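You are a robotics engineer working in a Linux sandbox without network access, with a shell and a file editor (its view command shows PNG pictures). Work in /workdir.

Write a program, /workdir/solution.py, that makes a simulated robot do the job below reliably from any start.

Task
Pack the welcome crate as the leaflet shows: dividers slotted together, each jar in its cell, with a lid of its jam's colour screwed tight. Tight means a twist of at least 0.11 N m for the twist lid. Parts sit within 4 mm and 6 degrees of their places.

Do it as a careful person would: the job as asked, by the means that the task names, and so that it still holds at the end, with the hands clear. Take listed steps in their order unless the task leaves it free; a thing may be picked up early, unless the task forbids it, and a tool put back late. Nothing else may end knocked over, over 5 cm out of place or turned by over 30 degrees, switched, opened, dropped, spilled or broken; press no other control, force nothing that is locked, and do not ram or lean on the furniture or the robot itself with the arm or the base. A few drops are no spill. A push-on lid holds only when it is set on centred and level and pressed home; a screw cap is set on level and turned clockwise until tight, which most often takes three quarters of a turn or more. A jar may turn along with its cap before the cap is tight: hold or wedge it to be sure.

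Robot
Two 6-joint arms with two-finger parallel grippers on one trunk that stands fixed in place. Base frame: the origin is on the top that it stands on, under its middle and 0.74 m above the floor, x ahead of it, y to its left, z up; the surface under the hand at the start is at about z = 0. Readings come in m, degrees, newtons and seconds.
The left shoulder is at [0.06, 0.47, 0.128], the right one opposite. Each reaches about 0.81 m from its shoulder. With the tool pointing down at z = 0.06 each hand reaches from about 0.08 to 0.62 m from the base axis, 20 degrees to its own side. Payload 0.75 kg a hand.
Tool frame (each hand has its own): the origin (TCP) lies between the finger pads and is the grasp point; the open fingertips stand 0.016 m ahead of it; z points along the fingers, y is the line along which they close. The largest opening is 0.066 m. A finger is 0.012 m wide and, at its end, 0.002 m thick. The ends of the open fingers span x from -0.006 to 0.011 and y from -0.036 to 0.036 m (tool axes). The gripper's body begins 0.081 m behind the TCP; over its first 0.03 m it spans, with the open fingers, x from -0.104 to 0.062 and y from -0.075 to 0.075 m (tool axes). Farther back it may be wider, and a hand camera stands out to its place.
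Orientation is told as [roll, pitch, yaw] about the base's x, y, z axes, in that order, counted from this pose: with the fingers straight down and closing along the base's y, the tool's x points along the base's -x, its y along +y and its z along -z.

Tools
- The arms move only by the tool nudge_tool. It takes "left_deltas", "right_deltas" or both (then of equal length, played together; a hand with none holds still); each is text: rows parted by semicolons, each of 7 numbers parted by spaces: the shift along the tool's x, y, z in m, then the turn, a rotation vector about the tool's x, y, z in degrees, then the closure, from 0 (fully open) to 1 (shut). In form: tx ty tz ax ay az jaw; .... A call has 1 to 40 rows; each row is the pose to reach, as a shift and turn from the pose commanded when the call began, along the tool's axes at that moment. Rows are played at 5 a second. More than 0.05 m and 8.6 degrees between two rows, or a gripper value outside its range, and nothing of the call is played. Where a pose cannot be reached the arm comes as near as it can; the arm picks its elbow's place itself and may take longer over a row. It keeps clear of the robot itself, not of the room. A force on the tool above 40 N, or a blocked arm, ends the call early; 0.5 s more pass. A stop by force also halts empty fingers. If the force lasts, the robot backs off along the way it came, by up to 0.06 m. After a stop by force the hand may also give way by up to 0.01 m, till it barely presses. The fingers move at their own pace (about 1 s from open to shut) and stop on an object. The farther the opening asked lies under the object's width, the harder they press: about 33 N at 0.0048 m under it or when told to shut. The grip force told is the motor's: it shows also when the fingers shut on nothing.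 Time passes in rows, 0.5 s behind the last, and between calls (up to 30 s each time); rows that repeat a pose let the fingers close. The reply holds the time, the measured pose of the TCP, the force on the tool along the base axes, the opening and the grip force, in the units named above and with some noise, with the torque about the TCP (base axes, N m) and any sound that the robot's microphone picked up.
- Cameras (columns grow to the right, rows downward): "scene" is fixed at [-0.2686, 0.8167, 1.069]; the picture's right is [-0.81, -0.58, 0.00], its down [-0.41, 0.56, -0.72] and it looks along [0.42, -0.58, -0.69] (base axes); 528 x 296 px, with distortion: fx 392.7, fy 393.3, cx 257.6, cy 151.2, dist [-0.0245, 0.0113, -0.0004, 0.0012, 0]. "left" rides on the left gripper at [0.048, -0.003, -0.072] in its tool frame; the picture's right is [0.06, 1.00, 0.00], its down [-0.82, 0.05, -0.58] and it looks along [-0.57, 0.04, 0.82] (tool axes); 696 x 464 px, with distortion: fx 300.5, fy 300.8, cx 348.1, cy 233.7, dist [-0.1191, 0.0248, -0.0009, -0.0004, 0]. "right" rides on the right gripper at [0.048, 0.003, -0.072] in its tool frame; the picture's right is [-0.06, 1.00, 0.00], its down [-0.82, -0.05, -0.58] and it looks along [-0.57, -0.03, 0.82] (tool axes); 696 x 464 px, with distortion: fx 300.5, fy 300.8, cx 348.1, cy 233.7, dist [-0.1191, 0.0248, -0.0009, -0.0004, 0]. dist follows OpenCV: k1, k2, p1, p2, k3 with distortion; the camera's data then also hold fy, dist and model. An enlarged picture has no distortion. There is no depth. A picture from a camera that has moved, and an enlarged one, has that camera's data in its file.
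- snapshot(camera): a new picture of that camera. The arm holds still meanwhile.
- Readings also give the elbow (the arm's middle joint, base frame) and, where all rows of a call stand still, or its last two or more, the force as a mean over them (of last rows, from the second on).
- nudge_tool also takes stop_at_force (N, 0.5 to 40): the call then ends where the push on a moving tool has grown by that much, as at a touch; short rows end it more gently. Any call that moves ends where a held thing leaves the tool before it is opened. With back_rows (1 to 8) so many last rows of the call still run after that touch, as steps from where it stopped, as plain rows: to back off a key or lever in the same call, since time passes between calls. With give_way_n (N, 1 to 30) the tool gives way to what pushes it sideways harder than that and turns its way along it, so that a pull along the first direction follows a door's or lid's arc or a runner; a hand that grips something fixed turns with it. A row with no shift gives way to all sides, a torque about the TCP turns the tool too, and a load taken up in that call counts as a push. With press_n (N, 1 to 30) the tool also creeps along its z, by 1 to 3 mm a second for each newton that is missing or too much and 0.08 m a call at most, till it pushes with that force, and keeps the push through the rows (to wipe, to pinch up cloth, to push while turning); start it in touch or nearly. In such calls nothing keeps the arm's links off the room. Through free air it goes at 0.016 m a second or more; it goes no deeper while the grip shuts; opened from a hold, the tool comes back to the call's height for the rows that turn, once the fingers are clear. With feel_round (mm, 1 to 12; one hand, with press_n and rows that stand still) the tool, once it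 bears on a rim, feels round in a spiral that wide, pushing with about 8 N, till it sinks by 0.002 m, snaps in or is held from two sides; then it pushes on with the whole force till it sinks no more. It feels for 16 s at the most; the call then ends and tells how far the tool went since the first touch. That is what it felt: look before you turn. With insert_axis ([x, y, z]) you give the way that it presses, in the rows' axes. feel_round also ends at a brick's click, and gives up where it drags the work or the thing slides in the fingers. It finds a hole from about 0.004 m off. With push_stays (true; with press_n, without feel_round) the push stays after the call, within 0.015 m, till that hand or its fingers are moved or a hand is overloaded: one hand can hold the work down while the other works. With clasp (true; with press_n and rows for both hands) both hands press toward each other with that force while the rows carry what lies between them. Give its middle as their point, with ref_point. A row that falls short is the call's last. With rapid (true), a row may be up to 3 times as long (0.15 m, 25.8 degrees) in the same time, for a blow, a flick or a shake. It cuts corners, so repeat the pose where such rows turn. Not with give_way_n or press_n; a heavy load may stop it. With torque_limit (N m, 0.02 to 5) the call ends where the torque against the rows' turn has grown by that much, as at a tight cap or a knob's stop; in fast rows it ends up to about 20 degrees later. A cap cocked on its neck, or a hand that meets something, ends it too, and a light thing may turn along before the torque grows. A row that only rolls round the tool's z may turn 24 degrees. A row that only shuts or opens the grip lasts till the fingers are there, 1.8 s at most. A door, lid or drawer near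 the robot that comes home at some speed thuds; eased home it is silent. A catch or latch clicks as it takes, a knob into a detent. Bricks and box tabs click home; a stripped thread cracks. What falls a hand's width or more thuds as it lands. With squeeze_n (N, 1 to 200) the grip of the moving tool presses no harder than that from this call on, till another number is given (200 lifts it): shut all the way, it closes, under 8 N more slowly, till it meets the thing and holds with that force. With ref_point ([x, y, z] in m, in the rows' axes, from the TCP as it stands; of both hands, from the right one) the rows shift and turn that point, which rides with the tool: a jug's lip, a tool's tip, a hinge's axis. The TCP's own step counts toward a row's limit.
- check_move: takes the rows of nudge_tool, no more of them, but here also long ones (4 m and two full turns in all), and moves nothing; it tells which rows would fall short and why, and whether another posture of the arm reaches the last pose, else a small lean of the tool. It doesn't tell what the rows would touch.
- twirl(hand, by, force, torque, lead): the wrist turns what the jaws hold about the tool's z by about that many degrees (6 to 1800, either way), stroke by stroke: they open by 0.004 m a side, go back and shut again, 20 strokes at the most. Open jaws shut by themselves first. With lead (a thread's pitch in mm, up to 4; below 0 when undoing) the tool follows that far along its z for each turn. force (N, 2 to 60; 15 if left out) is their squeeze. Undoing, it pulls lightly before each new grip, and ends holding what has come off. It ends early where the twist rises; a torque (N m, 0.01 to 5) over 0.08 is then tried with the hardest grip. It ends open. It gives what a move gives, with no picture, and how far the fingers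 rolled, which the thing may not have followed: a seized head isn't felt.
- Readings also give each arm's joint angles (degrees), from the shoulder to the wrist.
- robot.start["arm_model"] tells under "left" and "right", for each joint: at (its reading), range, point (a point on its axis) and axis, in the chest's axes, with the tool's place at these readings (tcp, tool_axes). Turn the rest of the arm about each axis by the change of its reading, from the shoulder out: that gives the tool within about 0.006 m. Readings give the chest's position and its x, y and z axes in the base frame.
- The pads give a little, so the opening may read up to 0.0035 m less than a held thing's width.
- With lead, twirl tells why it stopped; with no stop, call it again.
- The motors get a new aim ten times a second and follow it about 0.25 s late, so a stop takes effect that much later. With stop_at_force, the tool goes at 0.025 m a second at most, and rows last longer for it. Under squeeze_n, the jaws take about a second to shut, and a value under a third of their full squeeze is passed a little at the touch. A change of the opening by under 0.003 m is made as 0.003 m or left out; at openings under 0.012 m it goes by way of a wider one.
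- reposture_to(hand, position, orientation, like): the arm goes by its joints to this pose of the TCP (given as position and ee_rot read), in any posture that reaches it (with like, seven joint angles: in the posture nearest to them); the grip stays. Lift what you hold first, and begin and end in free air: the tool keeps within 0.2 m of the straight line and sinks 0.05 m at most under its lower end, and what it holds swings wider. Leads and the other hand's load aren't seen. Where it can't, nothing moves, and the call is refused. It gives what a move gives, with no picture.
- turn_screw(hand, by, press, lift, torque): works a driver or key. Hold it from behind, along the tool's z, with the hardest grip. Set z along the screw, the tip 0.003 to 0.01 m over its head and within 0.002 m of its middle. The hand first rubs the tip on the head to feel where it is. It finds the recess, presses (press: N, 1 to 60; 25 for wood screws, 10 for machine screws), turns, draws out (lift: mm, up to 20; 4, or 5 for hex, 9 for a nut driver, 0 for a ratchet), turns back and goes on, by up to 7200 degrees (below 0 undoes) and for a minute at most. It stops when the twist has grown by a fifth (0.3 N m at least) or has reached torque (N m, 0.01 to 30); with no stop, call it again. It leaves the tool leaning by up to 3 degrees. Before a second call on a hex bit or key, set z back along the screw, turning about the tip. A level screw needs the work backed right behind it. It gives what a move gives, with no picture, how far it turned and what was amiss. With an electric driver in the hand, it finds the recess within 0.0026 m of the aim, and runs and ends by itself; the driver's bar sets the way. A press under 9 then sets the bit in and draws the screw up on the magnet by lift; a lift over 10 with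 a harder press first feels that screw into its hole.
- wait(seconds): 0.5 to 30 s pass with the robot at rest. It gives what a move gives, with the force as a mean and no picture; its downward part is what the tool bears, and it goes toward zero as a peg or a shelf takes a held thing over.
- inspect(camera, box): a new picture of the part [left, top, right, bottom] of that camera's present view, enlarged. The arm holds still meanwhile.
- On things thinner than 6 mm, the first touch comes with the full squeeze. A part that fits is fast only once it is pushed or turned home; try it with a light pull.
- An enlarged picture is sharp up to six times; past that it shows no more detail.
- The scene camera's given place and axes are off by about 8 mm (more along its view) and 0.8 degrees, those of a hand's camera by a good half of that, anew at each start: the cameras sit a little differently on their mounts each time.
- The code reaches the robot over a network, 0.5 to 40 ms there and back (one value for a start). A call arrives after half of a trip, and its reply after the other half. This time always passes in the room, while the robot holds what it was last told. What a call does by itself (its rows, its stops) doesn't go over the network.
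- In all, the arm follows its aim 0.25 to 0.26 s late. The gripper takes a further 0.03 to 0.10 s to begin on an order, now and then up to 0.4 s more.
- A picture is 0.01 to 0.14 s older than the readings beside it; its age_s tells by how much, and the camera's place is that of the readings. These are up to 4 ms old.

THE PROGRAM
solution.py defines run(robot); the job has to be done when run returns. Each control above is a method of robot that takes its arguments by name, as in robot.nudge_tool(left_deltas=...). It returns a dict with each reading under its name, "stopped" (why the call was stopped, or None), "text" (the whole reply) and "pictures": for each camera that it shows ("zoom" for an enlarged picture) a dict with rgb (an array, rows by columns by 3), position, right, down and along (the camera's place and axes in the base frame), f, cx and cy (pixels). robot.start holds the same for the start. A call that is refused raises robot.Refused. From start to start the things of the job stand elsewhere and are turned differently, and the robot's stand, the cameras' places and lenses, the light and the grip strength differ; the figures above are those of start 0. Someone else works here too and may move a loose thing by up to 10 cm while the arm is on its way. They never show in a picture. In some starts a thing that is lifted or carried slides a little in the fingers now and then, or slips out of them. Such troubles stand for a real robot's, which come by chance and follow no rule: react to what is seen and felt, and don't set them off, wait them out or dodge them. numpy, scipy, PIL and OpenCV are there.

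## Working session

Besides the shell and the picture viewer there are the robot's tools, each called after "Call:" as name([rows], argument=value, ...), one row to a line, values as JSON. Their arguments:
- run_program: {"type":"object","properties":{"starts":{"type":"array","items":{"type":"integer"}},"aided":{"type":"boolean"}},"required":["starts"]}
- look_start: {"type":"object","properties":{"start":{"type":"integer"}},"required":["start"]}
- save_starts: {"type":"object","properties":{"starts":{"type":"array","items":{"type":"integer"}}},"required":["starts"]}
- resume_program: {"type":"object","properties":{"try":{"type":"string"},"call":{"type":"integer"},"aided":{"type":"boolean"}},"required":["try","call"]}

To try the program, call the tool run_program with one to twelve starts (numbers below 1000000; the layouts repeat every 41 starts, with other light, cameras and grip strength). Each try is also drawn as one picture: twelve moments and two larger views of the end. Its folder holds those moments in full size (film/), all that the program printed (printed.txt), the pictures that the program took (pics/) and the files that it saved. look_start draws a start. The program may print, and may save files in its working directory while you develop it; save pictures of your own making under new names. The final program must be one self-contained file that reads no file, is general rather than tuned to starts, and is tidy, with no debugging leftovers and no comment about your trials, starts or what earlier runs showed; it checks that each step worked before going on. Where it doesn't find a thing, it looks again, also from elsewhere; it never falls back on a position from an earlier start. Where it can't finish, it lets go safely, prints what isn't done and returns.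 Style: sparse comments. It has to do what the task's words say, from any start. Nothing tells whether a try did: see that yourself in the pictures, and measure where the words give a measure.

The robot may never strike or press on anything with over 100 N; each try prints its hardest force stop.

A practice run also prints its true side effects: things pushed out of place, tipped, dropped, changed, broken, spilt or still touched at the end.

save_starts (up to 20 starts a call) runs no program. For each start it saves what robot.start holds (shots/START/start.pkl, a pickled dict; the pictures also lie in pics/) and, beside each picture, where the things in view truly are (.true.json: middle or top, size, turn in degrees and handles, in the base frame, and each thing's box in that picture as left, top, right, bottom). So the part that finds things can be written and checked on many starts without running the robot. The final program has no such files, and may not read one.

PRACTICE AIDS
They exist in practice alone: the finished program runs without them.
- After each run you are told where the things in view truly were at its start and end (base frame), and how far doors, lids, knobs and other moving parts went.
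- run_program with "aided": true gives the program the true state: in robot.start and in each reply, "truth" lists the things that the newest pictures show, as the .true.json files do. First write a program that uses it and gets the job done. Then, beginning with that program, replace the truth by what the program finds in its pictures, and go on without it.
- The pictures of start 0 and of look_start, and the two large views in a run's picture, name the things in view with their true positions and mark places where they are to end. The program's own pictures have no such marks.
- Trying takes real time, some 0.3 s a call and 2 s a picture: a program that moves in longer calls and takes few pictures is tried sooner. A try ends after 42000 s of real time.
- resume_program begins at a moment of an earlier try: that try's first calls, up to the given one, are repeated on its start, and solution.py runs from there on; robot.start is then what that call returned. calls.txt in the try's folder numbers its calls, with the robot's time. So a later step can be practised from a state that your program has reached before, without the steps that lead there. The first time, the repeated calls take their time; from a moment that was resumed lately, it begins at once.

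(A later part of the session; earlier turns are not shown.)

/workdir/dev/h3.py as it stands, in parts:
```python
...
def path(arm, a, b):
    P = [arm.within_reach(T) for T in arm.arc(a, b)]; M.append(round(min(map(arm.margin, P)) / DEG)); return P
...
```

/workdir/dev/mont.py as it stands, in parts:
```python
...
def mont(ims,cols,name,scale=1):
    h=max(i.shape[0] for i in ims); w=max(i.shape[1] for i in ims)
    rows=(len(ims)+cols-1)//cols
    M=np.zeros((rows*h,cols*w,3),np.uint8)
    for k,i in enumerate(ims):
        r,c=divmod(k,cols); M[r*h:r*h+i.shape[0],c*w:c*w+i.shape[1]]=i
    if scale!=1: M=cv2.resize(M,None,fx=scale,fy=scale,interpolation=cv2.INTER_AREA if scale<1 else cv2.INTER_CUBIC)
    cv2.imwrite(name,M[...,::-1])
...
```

Call:
run_program(starts=[193,212,213,214,215,216,217,218,219,220,221,222], aided=false)

```text
start 193: the program ran to its end; ended at 1261 s after 904 calls; force stops 0; side effects: none; picture: runs/057_start193/film.png
truly, at the start (base frame, m): welcome crate middle [0.314, 0.141, 0.023], turned 171.0 degrees; long divider middle [0.451, -0.102, 0.027], turned -75.0 degrees; short divider middle [0.413, -0.113, 0.027], turned -75.0 degrees; short divider middle [0.374, -0.124, 0.027], turned -75.0 degrees; small damson jam jar middle [0.447, 0.509, 0.033], turned 134.0 degrees; small damson jam jar middle [0.405, 0.279, 0.033], turned 152.0 degrees; small gooseberry jam jar middle [0.286, 0.376, 0.033], turned 158.0 degrees; small gooseberry jam jar middle [0.429, 0.372, 0.033], turned -166.0 degrees; small marmalade jar middle [0.261, 0.585, 0.033], turned 35.0 degrees; twist lid middle [0.077, -0.186, 0.006], turned -91.0 degrees; twist lid middle [0.463, 0.082, 0.006], turned 94.0 degrees; twist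 lid middle [0.563, -0.13, 0.006], turned 150.0 degrees; twist lid middle [0.176, -0.101, 0.006], turned 141.0 degrees; twist lid middle [0.263, -0.076, 0.006], turned 7.0 degrees; twist lid middle [0.373, -0.317, 0.006], turned 56.0 degrees; divider stand middle [0.413, -0.113, 0.01], turned -75.0 degrees
truly, at the end (base frame, m): welcome crate middle [0.261, 0.037, 0.023], turned 171.0 degrees; long divider middle [0.261, 0.037, 0.025], turned -9.0 degrees; short divider middle [0.23, 0.042, 0.025], turned -100.0 degrees; short divider middle [0.291, 0.032, 0.025], turned 81.0 degrees; small damson jam jar middle [0.205, 0.078, 0.039], turned 13.0 degrees; small damson jam jar middle [0.193, 0.015, 0.039], turned 88.0 degrees; small gooseberry jam jar middle [0.266, 0.068, 0.039], turned 83.0 degrees; small gooseberry jam jar middle [0.255, 0.006, 0.039], turned 118.0 degrees; small marmalade jar middle [0.318, -0.006, 0.039], turned -2.0 degrees; small marmalade jar middle [0.327, 0.058, 0.039], turned -64.0 degrees; twist lid middle [0.193, 0.015, 0.069], turned 83.0 degrees; twist lid middle [0.205, 0.078, 0.069], turned -108.0 degrees; twist lid middle [0.255, 0.006, 0.069], turned 30.0 degrees; twist lid middle [0.266, 0.068, 0.069], turned -8.0 degrees; twist lid middle [0.327, 0.058, 0.069], turned 76.0 degrees; twist lid middle [0.318, -0.006, 0.069], turned -63.0 degrees
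The crate is packed.

start 212: the program ran to its end; ended at 1141 s after 852 calls; force stops 0; side effects: none; picture: runs/057_start212/film.png
truly, at the start (base frame, m): welcome crate middle [0.315, -0.093, 0.023], turned -106.0 degrees; long divider middle [0.49, -0.326, 0.027], turned -94.0 degrees; short divider middle [0.45, -0.324, 0.027], turned -94.0 degrees; short divider middle [0.41, -0.321, 0.027], turned -94.0 degrees; small damson jam jar middle [0.374, 0.281, 0.033], turned -67.0 degrees; small damson jam jar middle [0.255, 0.205, 0.033], turned 54.0 degrees; small gooseberry jam jar middle [0.407, 0.402, 0.033], turned -55.0 degrees; small gooseberry jam jar middle [0.537, 0.248, 0.033], turned 55.0 degrees; small marmalade jar middle [0.25, 0.433, 0.033], turned 140.0 degrees; small marmalade jar middle [0.048, 0.294, 0.033], turned -56.0 degrees; twist lid middle [0.26, -0.281, 0.006], turned -110.0 degrees; twist lid middle [0.112, -0.262, 0.006], turned 26.0 degrees; twist lid middle [0.471, -0.064, 0.006], turned 63.0 degrees; twist lid middle [0.127, -0.104, 0.006], turned -46.0 degrees; twist lid middle [0.323, -0.366, 0.006], turned 50.0 degrees; twist lid middle [0.439, -0.45, 0.006], turned 1.0 degrees
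truly, at the end (base frame, m): welcome crate middle [0.244, -0.041, 0.023], turned -98.0 degrees; long divider middle [0.244, -0.04, 0.025], turned -98.0 degrees; short divider middle [0.248, -0.01, 0.025], turned 171.0 degrees; short divider middle [0.24, -0.072, 0.025], turned 172.0 degrees; small damson jam jar middle [0.283, 0.017, 0.039], turned -133.0 degrees; small damson jam jar middle [0.222, 0.024, 0.039], turned 33.0 degrees; small gooseberry jam jar middle [0.275, -0.045, 0.039], turned 88.0 degrees; small gooseberry jam jar middle [0.213, -0.037, 0.039], turned -25.0 degrees; small marmalade jar middle [0.266, -0.107, 0.039], turned -129.0 degrees; small marmalade jar middle [0.206, -0.098, 0.039], turned 82.0 degrees; twist lid middle [0.283, 0.017, 0.069], turned 103.0 degrees; twist lid middle [0.222, 0.024, 0.069], turned -133.0 degrees; twist lid middle [0.213, -0.037, 0.069], turned -62.0 degrees; twist lid middle [0.275, -0.045, 0.069], turned -149.0 degrees; twist lid middle [0.206, -0.098, 0.069], turned -69.0 degrees; twist lid middle [0.266, -0.107, 0.069], turned -97.0 degrees
long divider: the crate has been moved
The crate is packed.

start 213: the program ran to its end; ended at 1208 s after 894 calls; force stops 0; side effects: none; picture: runs/057_start213/film.png
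truly, at the start (base frame, m): welcome crate middle [0.285, -0.031, 0.023], turned -86.0 degrees; long divider middle [0.404, -0.311, 0.027], turned -119.0 degrees; short divider middle [0.369, -0.292, 0.027], turned -119.0 degrees; short divider middle [0.334, -0.272, 0.027], turned -119.0 degrees; small damson jam jar middle [0.379, 0.166, 0.033], turned 147.0 degrees; small damson jam jar middle [0.322, 0.403, 0.033], turned 62.0 degrees; small gooseberry jam jar middle [0.203, 0.379, 0.033], turned 43.0 degrees; small gooseberry jam jar middle [0.057, 0.273, 0.033], turned -125.0 degrees; small marmalade jar middle [0.424, 0.055, 0.033], turned 7.0 degrees; small marmalade jar middle [0.371, 0.297, 0.033], turned 158.0 degrees; twist lid middle [0.213, -0.236, 0.006], turned 50.0 degrees; twist lid middle [0.117, -0.151, 0.006], turned 109.0 degrees; twist lid middle [0.432, -0.07, 0.006], turned -99.0 degrees; twist lid middle [0.1, -0.07, 0.006], turned -168.0 degrees; twist lid middle [0.094, 0.133, 0.006], turned 106.0 degrees; twist lid middle [0.666, -0.248, 0.006], turned -141.0 degrees
truly, at the end (base frame, m): welcome crate middle [0.282, -0.033, 0.023], turned -86.0 degrees; long divider middle [0.282, -0.032, 0.025], turned -86.0 degrees; short divider middle [0.284, -0.063, 0.025], turned -176.0 degrees; short divider middle [0.28, -0.002, 0.025], turned -175.0 degrees; small damson jam jar middle [0.318, -0.095, 0.039], turned -34.0 degrees; small damson jam jar middle [0.254, -0.099, 0.039], turned -12.0 degrees; small gooseberry jam jar middle [0.251, -0.033, 0.039], turned -125.0 degrees; small gooseberry jam jar middle [0.312, -0.03, 0.039], turned 89.0 degrees; small marmalade jar middle [0.308, 0.032, 0.039], turned -26.0 degrees; small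 marmalade jar middle [0.246, 0.029, 0.039], turned 110.0 degrees; twist lid middle [0.318, -0.095, 0.069], turned -90.0 degrees; twist lid middle [0.254, -0.099, 0.069], turned -62.0 degrees; twist lid middle [0.312, -0.03, 0.069], turned 105.0 degrees; twist lid middle [0.251, -0.033, 0.069], turned 40.0 degrees; twist lid middle [0.246, 0.029, 0.069], turned -28.0 degrees; twist lid middle [0.308, 0.032, 0.069], turned 60.0 degrees
The crate is packed.

start 214: the program ran to its end; ended at 1226 s after 915 calls; force stops 0; side effects: none; picture: runs/057_start214/film.png
truly, at the start (base frame, m): welcome crate middle [0.328, 0.058, 0.023], turned -172.0 degrees; long divider middle [0.517, -0.236, 0.027], turned -118.0 degrees; short divider middle [0.481, -0.218, 0.027], turned -118.0 degrees; short divider middle [0.446, -0.199, 0.027], turned -118.0 degrees; small damson jam jar middle [0.222, 0.438, 0.033], turned 95.0 degrees; small damson jam jar middle [0.27, 0.252, 0.033], turned -52.0 degrees; small gooseberry jam jar middle [0.18, 0.299, 0.033], turned -119.0 degrees; small gooseberry jam jar middle [0.115, 0.103, 0.033], turned -143.0 degrees; small marmalade jar middle [0.206, 0.534, 0.033], turned -117.0 degrees; small marmalade jar middle [0.3, 0.346, 0.033], turned -150.0 degrees; twist lid middle [0.34, -0.108, 0.006], turned 159.0 degrees; twist lid middle [0.092, 0.006, 0.006], turned 155.0 degrees; twist lid middle [0.123, -0.147, 0.006], turned 50.0 degrees; twist lid middle [0.174, -0.013, 0.006], turned -174.0 degrees; twist lid middle [0.22, -0.431, 0.006], turned -68.0 degrees; twist lid middle [0.221, -0.295, 0.006], turned 52.0 degrees
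truly, at the end (base frame, m): welcome crate middle [0.315, 0.002, 0.023], turned -173.0 degrees; long divider middle [0.314, 0.002, 0.025], turned 7.0 degrees; short divider middle [0.345, 0.006, 0.025], turned 94.0 degrees; short divider middle [0.283, -0.002, 0.025], turned -83.0 degrees; small damson jam jar middle [0.38, -0.02, 0.039], turned -85.0 degrees; small damson jam jar middle [0.371, 0.043, 0.039], turned -72.0 degrees; small gooseberry jam jar middle [0.31, 0.034, 0.039], turned -130.0 degrees; small gooseberry jam jar middle [0.319, -0.028, 0.039], turned -167.0 degrees; small marmalade jar middle [0.256, -0.037, 0.039], turned -141.0 degrees; small marmalade jar middle [0.25, 0.024, 0.039], turned 166.0 degrees; twist lid middle [0.38, -0.02, 0.069], turned -22.0 degrees; twist lid middle [0.371, 0.043, 0.069], turned -18.0 degrees; twist lid middle [0.319, -0.028, 0.069], turned -105.0 degrees; twist lid middle [0.31, 0.034, 0.069], turned -16.0 degrees; twist lid middle [0.256, -0.037, 0.069], turned -159.0 degrees; twist lid middle [0.25, 0.024, 0.069], turned -66.0 degrees
marmalade jar: it slipped out of the fingers
The crate is packed.

start 215: the program ran to its end; ended at 1574 s after 1187 calls; force stops 0; side effects: none; picture: runs/057_start215/film.png
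truly, at the start (base frame, m): welcome crate middle [0.137, 0.2, 0.023], turned 125.0 degrees; long divider middle [0.442, -0.149, 0.027], turned -97.0 degrees; short divider middle [0.402, -0.145, 0.027], turned -97.0 degrees; short divider middle [0.362, -0.14, 0.027], turned -97.0 degrees; small damson jam jar middle [0.256, 0.532, 0.033], turned 101.0 degrees; small damson jam jar middle [0.164, 0.582, 0.033], turned -77.0 degrees; small gooseberry jam jar middle [0.452, 0.433, 0.033], turned -34.0 degrees; small gooseberry jam jar middle [0.403, 0.292, 0.033], turned 92.0 degrees; small marmalade jar middle [0.32, 0.338, 0.033], turned -123.0 degrees; small marmalade jar middle [0.504, 0.268, 0.033], turned -179.0 degrees; twist lid middle [0.242, -0.026, 0.006], turned 63.0 degrees; twist lid middle [0.125, 0.03, 0.006], turned 14.0 degrees; twist lid middle [0.157, -0.068, 0.006], turned -175.0 degrees; twist lid middle [0.38, 0.077, 0.006], turned -42.0 degrees; twist lid middle [0.369, 0.208, 0.006], turned -48.0 degrees; twist lid middle [0.484, 0.057, 0.006], turned -119.0 degrees
truly, at the end (base frame, m): welcome crate middle [0.194, 0.118, 0.023], turned 123.0 degrees; long divider middle [0.194, 0.119, 0.025], turned 122.0 degrees; short divider middle [0.177, 0.145, 0.025], turned -150.0 degrees; short divider middle [0.211, 0.093, 0.025], turned 35.0 degrees; small damson jam jar middle [0.185, 0.188, 0.039], turned 12.0 degrees; small damson jam jar middle [0.135, 0.154, 0.039], turned 149.0 degrees; small gooseberry jam jar middle [0.22, 0.135, 0.039], turned -108.0 degrees; small gooseberry jam jar middle [0.168, 0.102, 0.039], turned 43.0 degrees; small marmalade jar middle [0.202, 0.051, 0.039], turned 107.0 degrees; small marmalade jar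 middle [0.255, 0.083, 0.039], turned 125.0 degrees; twist lid middle [0.185, 0.188, 0.069], turned 70.0 degrees; twist lid middle [0.135, 0.154, 0.069], turned 140.0 degrees; twist lid middle [0.168, 0.102, 0.069], turned 59.0 degrees; twist lid middle [0.22, 0.135, 0.069], turned 158.0 degrees; twist lid middle [0.255, 0.083, 0.069], turned 143.0 degrees; twist lid middle [0.202, 0.051, 0.069], turned 58.0 degrees
long divider: the divider did not go home
short divider: the divider did not go home
damson jar: the jar has been moved
marmalade jar: it slipped out of the fingers
The crate is packed.

start 216: the program ran to its end; ended at 1326 s after 947 calls; force stops 0; side effects: none; picture: runs/057_start216/film.png
truly, at the start (base frame, m): welcome crate middle [0.218, -0.164, 0.023], turned 41.0 degrees; long divider middle [0.465, -0.384, 0.027], turned -65.0 degrees; short divider middle [0.429, -0.401, 0.027], turned -65.0 degrees; short divider middle [0.393, -0.418, 0.027], turned -65.0 degrees; small damson jam jar middle [0.445, 0.114, 0.033], turned -66.0 degrees; small damson jam jar middle [0.192, 0.333, 0.033], turned 118.0 degrees; small gooseberry jam jar middle [0.367, 0.249, 0.033], turned 23.0 degrees; small gooseberry jam jar middle [0.207, 0.208, 0.033], turned -173.0 degrees; small marmalade jar middle [0.468, -0.078, 0.033], turned -141.0 degrees; small marmalade jar middle [0.356, 0.113, 0.033], turned 11.0 degrees; twist lid middle [0.209, -0.624, 0.006], turned 138.0 degrees; twist lid middle [0.283, -0.534, 0.006], turned 33.0 degrees; twist lid middle [0.577, -0.472, 0.006], turned -129.0 degrees; twist lid middle [0.034, -0.337, 0.006], turned -36.0 degrees; twist lid middle [0.314, -0.406, 0.006], turned 11.0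 degrees; twist lid middle [0.39, -0.17, 0.006], turned -116.0 degrees
truly, at the end (base frame, m): welcome crate middle [0.25, -0.062, 0.023], turned 42.0 degrees; long divider middle [0.25, -0.063, 0.025], turned 42.0 degrees; short divider middle [0.273, -0.041, 0.025], turned 133.0 degrees; short divider middle [0.227, -0.083, 0.025], turned -49.0 degrees; small damson jam jar middle [0.317, -0.043, 0.039], turned 99.0 degrees; small damson jam jar middle [0.275, 0.002, 0.039], turned 64.0 degrees; small gooseberry jam jar middle [0.272, -0.086, 0.039], turned -166.0 degrees; small gooseberry jam jar middle [0.229, -0.039, 0.039], turned 82.0 degrees; small marmalade jar middle [0.225, -0.127, 0.039], turned -122.0 degrees; small marmalade jar middle [0.183, -0.081, 0.039], turned -169.0 degrees; twist lid middle [0.275, 0.002, 0.069], turned 79.0 degrees; twist lid middle [0.317, -0.043, 0.069], turned -36.0 degrees; twist lid middle [0.272, -0.086, 0.069], turned 134.0 degrees; twist lid middle [0.229, -0.039, 0.069], turned 137.0 degrees; twist lid middle [0.183, -0.081, 0.069], turned -82.0 degrees; twist lid middle [0.225, -0.127, 0.069], turned 121.0 degrees
short divider: the divider did not go home
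The crate is packed.

start 217: the program ran to its end; ended at 1061 s after 806 calls; force stops 0; side effects: none; picture: runs/057_start217/film.png
truly, at the start (base frame, m): welcome crate middle [0.451, -0.166, 0.023], turned -91.0 degrees; long divider middle [0.594, -0.38, 0.027], turned -63.0 degrees; short divider middle [0.558, -0.399, 0.027], turned -63.0 degrees; short divider middle [0.523, -0.417, 0.027], turned -63.0 degrees; small damson jam jar middle [0.336, -0.016, 0.033], turned -65.0 degrees; small damson jam jar middle [0.253, -0.047, 0.033], turned 72.0 degrees; small gooseberry jam jar middle [0.181, 0.343, 0.033], turned 72.0 degrees; small gooseberry jam jar middle [0.132, 0.133, 0.033], turned 100.0 degrees; small marmalade jar middle [0.281, -0.137, 0.033], turned 70.0 degrees; small marmalade jar middle [0.195, 0.043, 0.033], turned 175.0 degrees; twist lid middle [0.096, -0.277, 0.006], turned 19.0 degrees; twist lid middle [0.216, -0.283, 0.006], turned 163.0 degrees; twist lid middle [0.162, -0.373, 0.006], turned 97.0 degrees; twist lid middle [0.309, -0.381, 0.006], turned 67.0 degrees; twist lid middle [0.305, -0.243, 0.006], turned -39.0 degrees; twist lid middle [0.166, -0.577, 0.006], turned 62.0 degrees
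truly, at the end (base frame, m): welcome crate middle [0.449, -0.168, 0.023], turned -91.0 degrees; long divider middle [0.449, -0.168, 0.025], turned 89.0 degrees; short divider middle [0.449, -0.137, 0.025], turned -1.0 degrees; short divider middle [0.448, -0.199, 0.025], turned -1.0 degrees; small damson jam jar middle [0.417, -0.106, 0.039], turned -102.0 degrees; small damson jam jar middle [0.481, -0.108, 0.039], turned -91.0 degrees; small gooseberry jam jar middle [0.48, -0.168, 0.039], turned 14.0 degrees; small gooseberry jam jar middle [0.418, -0.168, 0.039], turned 25.0 degrees; small marmalade jar middle [0.416, -0.229, 0.039], turned 26.0 degrees; small marmalade jar middle [0.477, -0.23, 0.039], turned 110.0 degrees; twist lid middle [0.417, -0.106, 0.069], turned -171.0 degrees; twist lid middle [0.481, -0.108, 0.069], turned -1.0 degrees; twist lid middle [0.418, -0.168, 0.069], turned -81.0 degrees; twist lid middle [0.48, -0.168, 0.069], turned -63.0 degrees; twist lid middle [0.416, -0.229, 0.069], turned 159.0 degrees; twist lid middle [0.477, -0.23, 0.069], turned -12.0 degrees
The crate is packed.

start 218: the program ran to its end; ended at 1417 s after 1018 calls; force stops 0; side effects: none; picture: runs/057_start218/film.png
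truly, at the start (base frame, m): welcome crate middle [0.34, -0.175, 0.023], turned 90.0 degrees; long divider middle [0.488, -0.362, 0.027], turned -61.0 degrees; short divider middle [0.453, -0.381, 0.027], turned -61.0 degrees; short divider middle [0.418, -0.401, 0.027], turned -61.0 degrees; small damson jam jar middle [0.429, 0.273, 0.033], turned -156.0 degrees; small damson jam jar middle [0.261, 0.018, 0.033], turned 112.0 degrees; small gooseberry jam jar middle [0.209, 0.308, 0.033], turned -2.0 degrees; small gooseberry jam jar middle [0.152, 0.051, 0.033], turned 16.0 degrees; small marmalade jar middle [0.369, 0.439, 0.033], turned 89.0 degrees; small marmalade jar middle [0.323, 0.127, 0.033], turned -82.0 degrees; twist lid middle [0.066, -0.115, 0.006], turned 81.0 degrees; twist lid middle [0.238, -0.408, 0.006], turned -19.0 degrees; twist lid middle [0.589, -0.288, 0.006], turned 43.0 degrees; twist lid middle [0.077, -0.242, 0.006], turned -29.0 degrees; twist lid middle [0.197, -0.106, 0.006], turned -128.0 degrees; twist lid middle [0.485, 0.037, 0.006], turned 59.0 degrees
truly, at the end (base frame, m): welcome crate middle [0.292, -0.02, 0.023], turned 134.0 degrees; long divider middle [0.291, -0.019, 0.025], turned 134.0 degrees; short divider middle [0.312, -0.041, 0.025], turned 46.0 degrees; small gooseberry jam jar middle [0.268, -0.043, 0.039], turned -175.0 degrees; small marmalade jar middle [0.358, -0.042, 0.039], turned -126.0 degrees; small marmalade jar middle [0.311, -0.086, 0.039], turned 98.0 degrees; twist lid middle [0.311, -0.086, 0.069], turned 76.0 degrees; twist lid middle [0.358, -0.042, 0.069], turned -149.0 degrees; divider stand middle [0.45, -0.383, 0.01], turned -61.0 degrees
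gooseberry jar: the gooseberry jar does not show where it was
The crate is packed.

start 219: the program ran to its end; ended at 1167 s after 857 calls; force stops 0; side effects: none; picture: runs/057_start219/film.png
truly, at the start (base frame, m): welcome crate middle [0.293, -0.031, 0.023], turned -82.0 degrees; long divider middle [0.416, -0.262, 0.027], turned -75.0 degrees; short divider middle [0.378, -0.273, 0.027], turned -75.0 degrees; short divider middle [0.339, -0.283, 0.027], turned -75.0 degrees; small damson jam jar middle [0.435, 0.05, 0.033], turned 91.0 degrees; small damson jam jar middle [0.427, 0.225, 0.033], turned 173.0 degrees; small gooseberry jam jar middle [0.285, 0.201, 0.033], turned -53.0 degrees; small gooseberry jam jar middle [0.178, 0.191, 0.033], turned 54.0 degrees; small marmalade jar middle [0.35, 0.375, 0.033], turned 143.0 degrees; small marmalade jar middle [0.107, 0.034, 0.033], turned -115.0 degrees; twist lid middle [0.132, -0.236, 0.006], turned 135.0 degrees; twist lid middle [0.61, -0.307, 0.006], turned -29.0 degrees; twist lid middle [0.159, -0.138, 0.006], turned 128.0 degrees; twist lid middle [0.218, -0.396, 0.006], turned 57.0 degrees; twist lid middle [0.231, -0.239, 0.006], turned -78.0 degrees; twist lid middle [0.339, -0.426, 0.006], turned 61.0 degrees
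truly, at the end (base frame, m): welcome crate middle [0.291, -0.033, 0.023], turned -82.0 degrees; long divider middle [0.291, -0.033, 0.025], turned -82.0 degrees; short divider middle [0.287, -0.003, 0.025], turned -171.0 degrees; short divider middle [0.295, -0.064, 0.025], turned -173.0 degrees; small damson jam jar middle [0.252, 0.025, 0.039], turned 48.0 degrees; small damson jam jar middle [0.312, 0.034, 0.039], turned 122.0 degrees; small gooseberry jam jar middle [0.321, -0.03, 0.039], turned 55.0 degrees; small gooseberry jam jar middle [0.259, -0.039, 0.039], turned -87.0 degrees; small marmalade jar middle [0.268, -0.1, 0.039], turned -97.0 degrees; small marmalade jar middle [0.331, -0.09, 0.039], turned -60.0 degrees; twist lid middle [0.252, 0.025, 0.069], turned -30.0 degrees; twist lid middle [0.312, 0.034, 0.069], turned -86.0 degrees; twist lid middle [0.321, -0.03, 0.069], turned -43.0 degrees; twist lid middle [0.259, -0.039, 0.069], turned -77.0 degrees; twist lid middle [0.268, -0.1, 0.069], turned 124.0 degrees; twist lid middle [0.331, -0.09, 0.069], turned -50.0 degrees
The crate is packed.

start 220: the program ran to its end; ended at 1318 s after 969 calls; force stops 1, the hardest at 40 N; side effects: none; picture: runs/057_start220/film.png
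truly, at the start (base frame, m): welcome crate middle [0.355, 0.046, 0.023], turned -96.0 degrees; long divider middle [0.492, -0.283, 0.027], turned -74.0 degrees; short divider middle [0.453, -0.294, 0.027], turned -74.0 degrees; short divider middle [0.415, -0.305, 0.027], turned -74.0 degrees; small damson jam jar middle [0.16, 0.007, 0.033], turned 147.0 degrees; small damson jam jar middle [0.431, 0.208, 0.033], turned 60.0 degrees; small gooseberry jam jar middle [0.282, 0.202, 0.033], turned -163.0 degrees; small gooseberry jam jar middle [0.369, 0.456, 0.033], turned 53.0 degrees; small marmalade jar middle [0.482, 0.028, 0.033], turned 113.0 degrees; small marmalade jar middle [0.067, 0.281, 0.033], turned -12.0 degrees; twist lid middle [0.208, -0.333, 0.006], turned 97.0 degrees; twist lid middle [0.015, -0.148, 0.006], turned -97.0 degrees; twist lid middle [0.265, -0.263, 0.006], turned 3.0 degrees; twist lid middle [0.163, -0.105, 0.006], turned -83.0 degrees; twist lid middle [0.516, -0.131, 0.006], turned -145.0 degrees; twist lid middle [0.425, -0.125, 0.006], turned 29.0 degrees
truly, at the end (base frame, m): welcome crate middle [0.305, -0.04, 0.023], turned -141.0 degrees; long divider middle [0.305, -0.04, 0.025], turned -141.0 degrees; short divider middle [0.329, -0.02, 0.025], turned -51.0 degrees; short divider middle [0.28, -0.06, 0.025], turned -51.0 degrees; small damson jam jar middle [0.371, -0.026, 0.039], turned -8.0 degrees; small damson jam jar middle [0.333, 0.022, 0.039], turned 3.0 degrees; small gooseberry jam jar middle [0.286, -0.017, 0.039], turned -152.0 degrees; small gooseberry jam jar middle [0.324, -0.065, 0.039], turned 124.0 degrees; small marmalade jar middle [0.275, -0.104, 0.039], turned 82.0 degrees; small marmalade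 jar middle [0.238, -0.055, 0.039], turned 112.0 degrees; twist lid middle [0.333, 0.022, 0.069], turned -12.0 degrees; twist lid middle [0.371, -0.026, 0.069], turned 30.0 degrees; twist lid middle [0.286, -0.017, 0.069], turned -145.0 degrees; twist lid middle [0.324, -0.065, 0.069], turned 122.0 degrees; twist lid middle [0.275, -0.104, 0.069], turned 87.0 degrees; twist lid middle [0.238, -0.055, 0.069], turned -108.0 degrees
short divider: the divider did not go home
checking the last part: the divider does not sit in its place
The crate is packed.

start 221: the program ran to its end; ended at 2842 s after 1300 calls; force stops 0; side effects: none; picture: runs/057_start221/film.png
truly, at the start (base frame, m): welcome crate middle [0.326, 0.004, 0.023], turned -96.0 degrees; long divider middle [0.453, -0.253, 0.027], turned -82.0 degrees; short divider middle [0.413, -0.259, 0.027], turned -82.0 degrees; short divider middle [0.374, -0.264, 0.027], turned -82.0 degrees; small damson jam jar middle [0.116, 0.118, 0.033], turned 160.0 degrees; small damson jam jar middle [0.435, 0.444, 0.033], turned -37.0 degrees; small gooseberry jam jar middle [0.49, 0.349, 0.033], turned 138.0 degrees; small gooseberry jam jar middle [0.284, 0.229, 0.033], turned -66.0 degrees; small marmalade jar middle [0.123, 0.244, 0.033], turned -131.0 degrees; small marmalade jar middle [0.212, 0.355, 0.033], turned 9.0 degrees; twist lid middle [0.266, -0.177, 0.006], turned 28.0 degrees; twist lid middle [0.505, 0.065, 0.006], turned -29.0 degrees; twist lid middle [0.038, -0.148, 0.006], turned -23.0 degrees; twist lid middle [0.138, -0.044, 0.006], turned -23.0 degrees; twist lid middle [0.096, -0.284, 0.006], turned -87.0 degrees; twist lid middle [0.437, 0.211, 0.006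], turned 104.0 degrees
truly, at the end (base frame, m): welcome crate middle [0.325, 0.001, 0.023], turned -96.0 degrees; long divider middle [0.324, 0.001, 0.025], turned -96.0 degrees; short divider middle [0.321, -0.03, 0.025], turned 174.0 degrees; short divider middle [0.328, 0.032, 0.025], turned -2.0 degrees; small damson jam jar middle [0.35, -0.066, 0.039], turned 124.0 degrees; small damson jam jar middle [0.286, -0.058, 0.039], turned 123.0 degrees; small gooseberry jam jar middle [0.49, 0.349, 0.033], turned 138.0 degrees; small gooseberry jam jar middle [0.353, 0.002, 0.039], turned 138.0 degrees; small marmalade jar middle [0.123, 0.244, 0.033], turned -131.0 degrees; small marmalade jar middle [0.212, 0.355, 0.033], turned 9.0 degrees; twist lid middle [0.266, -0.177, 0.006], turned 28.0 degrees; twist lid middle [0.505, 0.065, 0.006], turned -29.0 degrees; twist lid middle [0.038, -0.148, 0.006], turned -23.0 degrees; twist lid middle [0.138, -0.044, 0.006], turned -23.0 degrees; twist lid middle [0.096, -0.284, 0.006], turned -87.0 degrees; twist lid middle [0.437, 0.211, 0.006], turned 104.0 degrees
checking the last part: the jar does not sit in its place
gooseberry jar: not found: gooseberry jar
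gooseberry jar: not found: gooseberry jar
gooseberry jar: not found: gooseberry jar
gooseberry jar: not found: gooseberry jar
gooseberry jar: not found: gooseberry jar
gooseberry jar: not found: gooseberry jar
gooseberry jar: not found: gooseberry jar
gooseberry jar: not found: gooseberry jar
gooseberry jar: not found: gooseberry jar
Not done: gooseberry jar, gooseberry jar, marmalade jar, marmalade jar, damson lid, damson lid, gooseberry lid, gooseberry lid, marmalade lid, marmalade lid, centring the jars

start 222: the program ran to its end; ended at 1175 s after 858 calls; force stops 0; side effects: none; picture: runs/057_start222/film.png
truly, at the start (base frame, m): welcome crate middle [0.274, -0.009, 0.023], turned 84.0 degrees; long divider middle [0.467, -0.348, 0.027], turned -51.0 degrees; short divider middle [0.436, -0.373, 0.027], turned -51.0 degrees; short divider middle [0.405, -0.398, 0.027], turned -51.0 degrees; small damson jam jar middle [0.115, -0.035, 0.033], turned 171.0 degrees; small damson jam jar middle [0.127, 0.047, 0.033], turned 165.0 degrees; small gooseberry jam jar middle [0.45, 0.195, 0.033], turned 19.0 degrees; small gooseberry jam jar middle [0.429, 0.316, 0.033], turned -154.0 degrees; small marmalade jar middle [0.313, 0.321, 0.033], turned -87.0 degrees; twist lid middle [0.329, -0.255, 0.006], turned -160.0 degrees; twist lid middle [0.686, -0.328, 0.006], turned 63.0 degrees; twist lid middle [0.124, -0.346, 0.006], turned -5.0 degrees; twist lid middle [0.361, -0.509, 0.006], turned 61.0 degrees; twist lid middle [0.411, -0.139, 0.006], turned 76.0 degrees; twist lid middle [0.422, -0.21, 0.006], turned -84.0 degrees; divider stand middle [0.436, -0.373, 0.01], turned -51.0 degrees
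truly, at the end (base frame, m): welcome crate middle [0.271, -0.012, 0.023], turned 84.0 degrees; long divider middle [0.271, -0.012, 0.025], turned 84.0 degrees; short divider middle [0.274, 0.019, 0.025], turned -3.0 degrees; short divider middle [0.267, -0.043, 0.025], turned -7.0 degrees; small damson jam jar middle [0.308, 0.047, 0.039], turned 160.0 degrees; small damson jam jar middle [0.246, 0.054, 0.039], turned 99.0 degrees; small gooseberry jam jar middle [0.239, -0.008, 0.039], turned -40.0 degrees; small gooseberry jam jar middle [0.302, -0.017, 0.039], turned 27.0 degrees; small marmalade jar middle [0.233, -0.07, 0.039], turned -136.0 degrees; small marmalade jar middle [0.295, -0.078, 0.039], turned -58.0 degrees; twist lid middle [0.246, 0.054, 0.069], turned 57.0 degrees; twist lid middle [0.308, 0.047, 0.069], turned -18.0 degrees; twist lid middle [0.239, -0.008, 0.069], turned -171.0 degrees; twist lid middle [0.302, -0.017, 0.069], turned -39.0 degrees; twist lid middle [0.295, -0.078, 0.069], turned -61.0 degrees; twist lid middle [0.233, -0.07, 0.069], turned 159.0 degrees
gooseberry jar: the jar has been moved
gooseberry lid: the lid did not go onto the neck
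The crate is packed.
```

```bash
cd /workdir; grep -n snapshot runs/057_start221/calls.txt | sed -n 40,75p | cut -c1-120; ls runs/057_start221/pics | wc -l; ls runs/057_start221/pics | sed -n 90,150p | tr '\n' ' '
```

```text
279:279 401.8 s snapshot
290:290 419.2 s snapshot
300:300 426.7 s snapshot
306:306 439.4 s snapshot
310:310 445.9 s snapshot
314:314 448.9 s snapshot
325:325 464.4 s snapshot
340:340 476.7 s snapshot
347:347 490.5 s snapshot
350:350 495.5 s snapshot
354:354 501.8 s snapshot
358:358 514.5 s snapshot
363:363 526.6 s snapshot
366:366 534.7 s snapshot
371:371 550.8 s snapshot
376:376 565.4 s snapshot
380:380 578.9 s snapshot
385:385 590.5 s snapshot
390:390 601.3 s snapshot
393:393 609.9 s snapshot
398:398 621.3 s snapshot
404:404 632.9 s snapshot
407:407 641.5 s snapshot
410:410 646.4 s snapshot
413:413 652.0 s snapshot
416:416 658.8 s snapshot
420:420 670.8 s snapshot
425:425 687.2 s snapshot
431:431 702.7 s snapshot
436:436 714.2 s snapshot
441:441 725.0 s snapshot
444:444 735.0 s snapshot
448:448 746.1 s snapshot
453:453 760.0 s snapshot
458:458 773.9 s snapshot
463:463 786.9 s snapshot
540
1107_right.png 1111_right.json 1111_right.png 1116_right.json 1116_right.png 1121_left.json 1121_left.png 1126_right.json 1126_right.png 1131_left.json 1131_left.png 1137_right.json 1137_right.png 1140_right.json 1140_right.png 1144_right.json 1144_right.png 1149_left.json 1149_left.png 1154_left.json 1154_left.png 115_right.json 115_right.png 1160_right.json 1160_right.png 1166_left.json 1166_left.png 1171_right.json 1171_right.png 1174_right.json 1174_right.png 1179_left.json 1179_left.png 1184_right.json 1184_right.png 1187_right.json 1187_right.png 1190_right.json 1190_right.png 1193_right.json 1193_right.png 1196_right.json 1196_right.png 1201_left.json 1201_left.png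 1206_right.json 1206_right.png 1211_left.json 1211_left.png 1217_right.json 1217_right.png 1220_right.json 1220_right.png 1225_right.json 1225_right.png 1230_left.json 1230_left.png 1236_right.json 1236_right.png 1241_left.json 1241_left.png 
```

View /workdir/runs/057_start221/film.png

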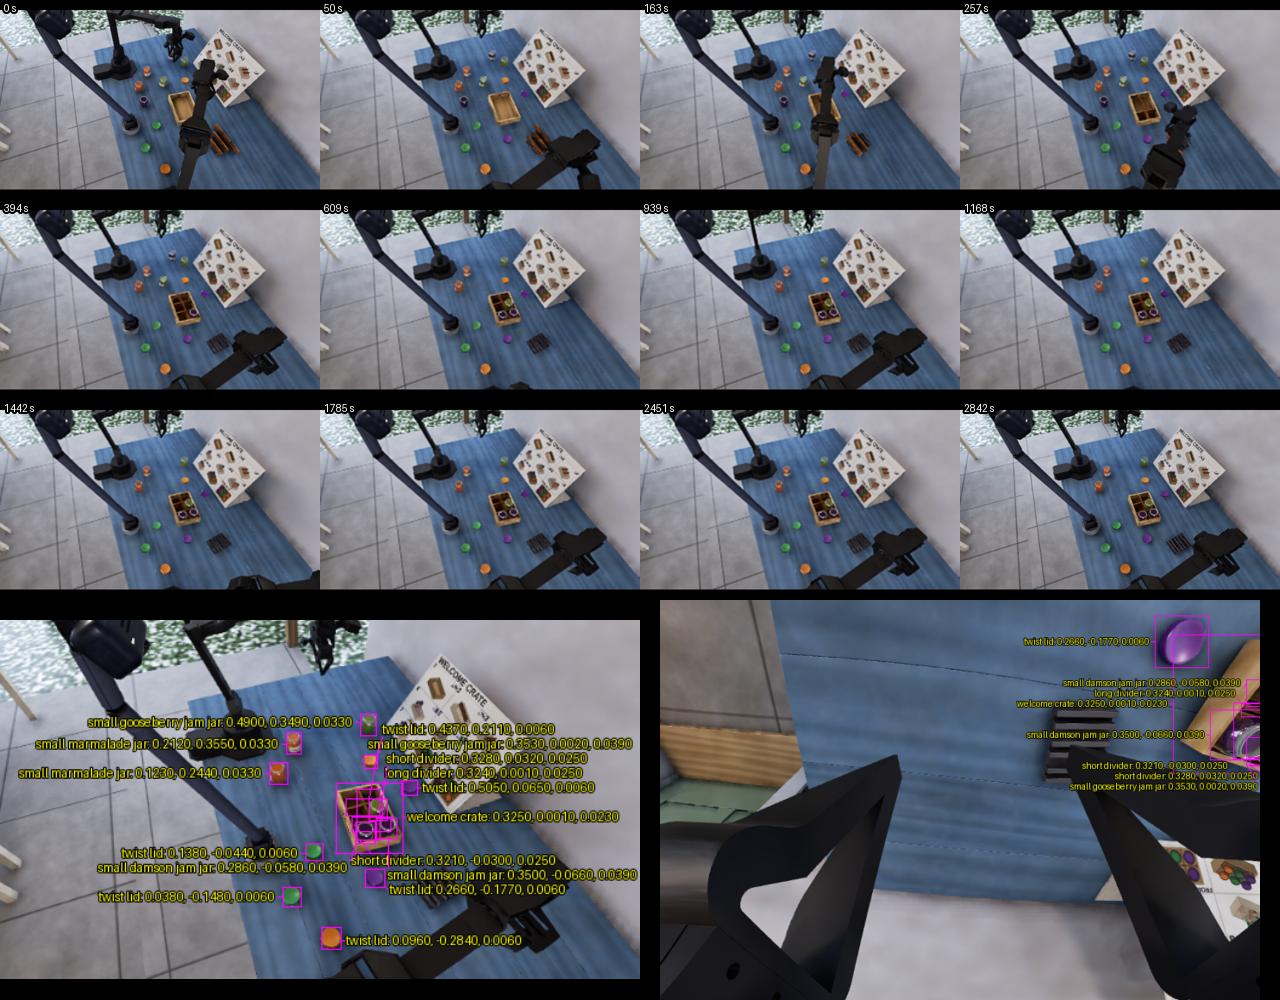

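```bash
cd /workdir && cat dev/mont.py; sed -n 322,368p runs/057_start221/calls.txt | cut -c1-150; python - <<'E'
import cv2,glob,numpy as np
ims=[cv2.imread(glob.glob(f'/workdir/runs/057_start221/pics/{k}_*.png')[0]) for k in (325,340,347,350,354,358)]
cv2.imwrite('/workdir/view/m.png',np.vstack([np.hstack(ims[:2]),np.hstack(ims[2:4]),np.hstack(ims[4:])]))
E
```

```text
import pickle,sys,numpy as np,cv2
def mont(ims,cols,name,scale=1):
    h=max(i.shape[0] for i in ims); w=max(i.shape[1] for i in ims)
    rows=(len(ims)+cols-1)//cols
    M=np.zeros((rows*h,cols*w,3),np.uint8)
    for k,i in enumerate(ims):
        r,c=divmod(k,cols); M[r*h:r*h+i.shape[0],c*w:c*w+i.shape[1]]=i
    if scale!=1: M=cv2.resize(M,None,fx=scale,fy=scale,interpolation=cv2.INTER_AREA if scale<1 else cv2.INTER_CUBIC)
    cv2.imwrite(name,M[...,::-1])
if __name__=='__main__':
    cam=sys.argv[1]; a,b=int(sys.argv[2]),int(sys.argv[3])
    ims=[]
    for s in range(a,b):
        d=pickle.load(open(f'shots/{s}/start.pkl','rb'))
        im=d['pictures'][cam]['rgb'].copy()
        cv2.putText(im,str(s),(5,25),0,0.9,(255,0,0),2)
        ims.append(im)
    mont(ims,3,'view/m.png',float(sys.argv[4]) if len(sys.argv)>4 else 1)
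322 462.4 s nudge_tool
323 463.4 s wait
324 464.4 s wait
325 464.4 s snapshot
326 465.4 s nudge_tool
327 466.5 s nudge_tool
328 467.4 s nudge_tool
329 468.4 s nudge_tool
330 469.3 s nudge_tool
331 470.2 s nudge_tool
332 470.9 s nudge_tool
333 471.6 s nudge_tool
334 472.4 s nudge_tool
335 473.1 s nudge_tool
336 473.8 s nudge_tool
337 474.8 s nudge_tool
338 475.7 s nudge_tool
339 476.7 s wait
340 476.7 s snapshot
341 478.3 s nudge_tool
342 479.3 s wait
343 480.4 s nudge_tool
344 488.4 s nudge_tool
345 489.4 s wait
346 490.4 s wait
347 490.5 s snapshot
348 494.5 s nudge_tool
349 495.5 s wait
350 495.5 s snapshot
351 499.7 s nudge_tool
352 500.8 s wait
353 501.8 s wait
354 501.8 s snapshot
355 510.6 s nudge_tool
356 513.5 s nudge_tool
357 514.5 s wait
358 514.5 s snapshot
359 520.3 s nudge_tool
360 521.0 s reposture_to
361 525.5 s nudge_tool
362 526.6 s wait
363 526.6 s snapshot
364 533.7 s nudge_tool
365 534.7 s wait
366 534.7 s snapshot
367 543.6 s nudge_tool
368 544.4 s reposture_toTraceback (most recent call last):
  File "<stdin>", line 2, in <module>
IndexError: list index out of range
```

View /workdir/view/m.png

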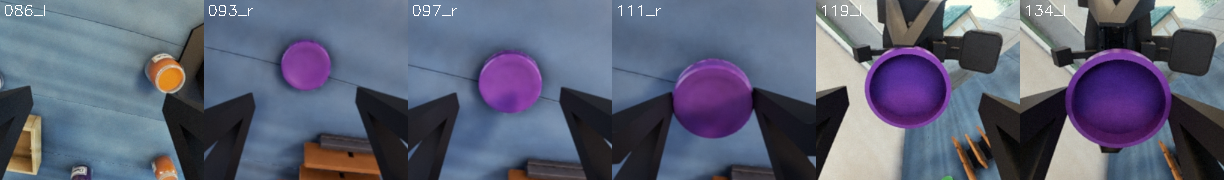

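```bash
cd /workdir && ls runs/057_start221/pics | grep png | sort -n | sed -n 40,58p | tr '\n' ' '; python - <<'E'
import cv2,glob,numpy as np,os
fs=sorted(glob.glob('/workdir/runs/057_start221/pics/*.png'),key=lambda f:int(os.path.basename(f).split('_')[0]))
fs=[f for f in fs if 318<=int(os.path.basename(f).split('_')[0])<=362][:6]
print(fs)
ims=[cv2.imread(f) for f in fs]
cv2.imwrite('/workdir/view/m.png',np.vstack([np.hstack(ims[:2]),np.hstack(ims[2:4]),np.hstack(ims[4:])]))
E
```

```text
299_right.png 305_right.png 311_left.png 315_left.png 327_left.png 337_left.png 344_left.png 348_left.png 352_left.png 364_left.png 379_left.png 387_left.png 390_left.png 394_left.png 399_left.png 404_right.png 407_right.png 413_left.png 418_right.png ['/workdir/runs/057_start221/pics/327_left.png', '/workdir/runs/057_start221/pics/337_left.png', '/workdir/runs/057_start221/pics/344_left.png', '/workdir/runs/057_start221/pics/348_left.png', '/workdir/runs/057_start221/pics/352_left.png']Traceback (most recent call last):
  File "<stdin>", line 6, in <module>
    return _nx.concatenate(arrs, 0, dtype=dtype, casting=casting)
           ~~~~~~~~~~~~~~~^^^^^^^^^^^^^^^^^^^^^^^^^^^^^^^^^^^^^^^
ValueError: all the input array dimensions except for the concatenation axis must match exactly, but along dimension 1, the array at index 0 has size 1392 and the array at index 2 has size 696
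```

View /workdir/view/m.png

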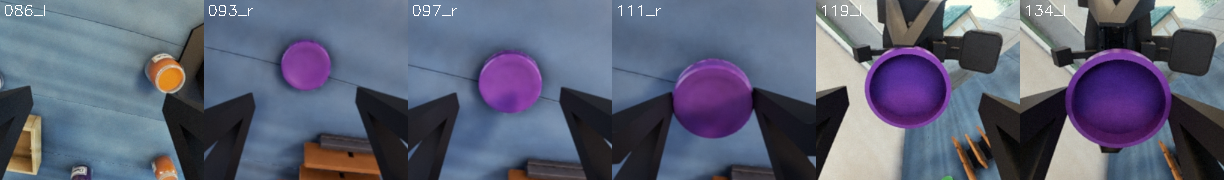

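```bash
cd /workdir && python - <<'E'
import cv2,glob,numpy as np,os,sys
sys.path.insert(0,'dev')
from mont import mont
fs=sorted(glob.glob('/workdir/runs/057_start221/pics/*.png'),key=lambda f:int(os.path.basename(f).split('_')[0]))
fs=[f for f in fs if 360<=int(os.path.basename(f).split('_')[0])<=400]
print(fs)
mont([cv2.imread(f)[...,::-1] for f in fs],2,'/workdir/view/m221.png',0.85)
E
```

```text
['/workdir/runs/057_start221/pics/364_left.png', '/workdir/runs/057_start221/pics/379_left.png', '/workdir/runs/057_start221/pics/387_left.png', '/workdir/runs/057_start221/pics/390_left.png', '/workdir/runs/057_start221/pics/394_left.png', '/workdir/runs/057_start221/pics/399_left.png']
```

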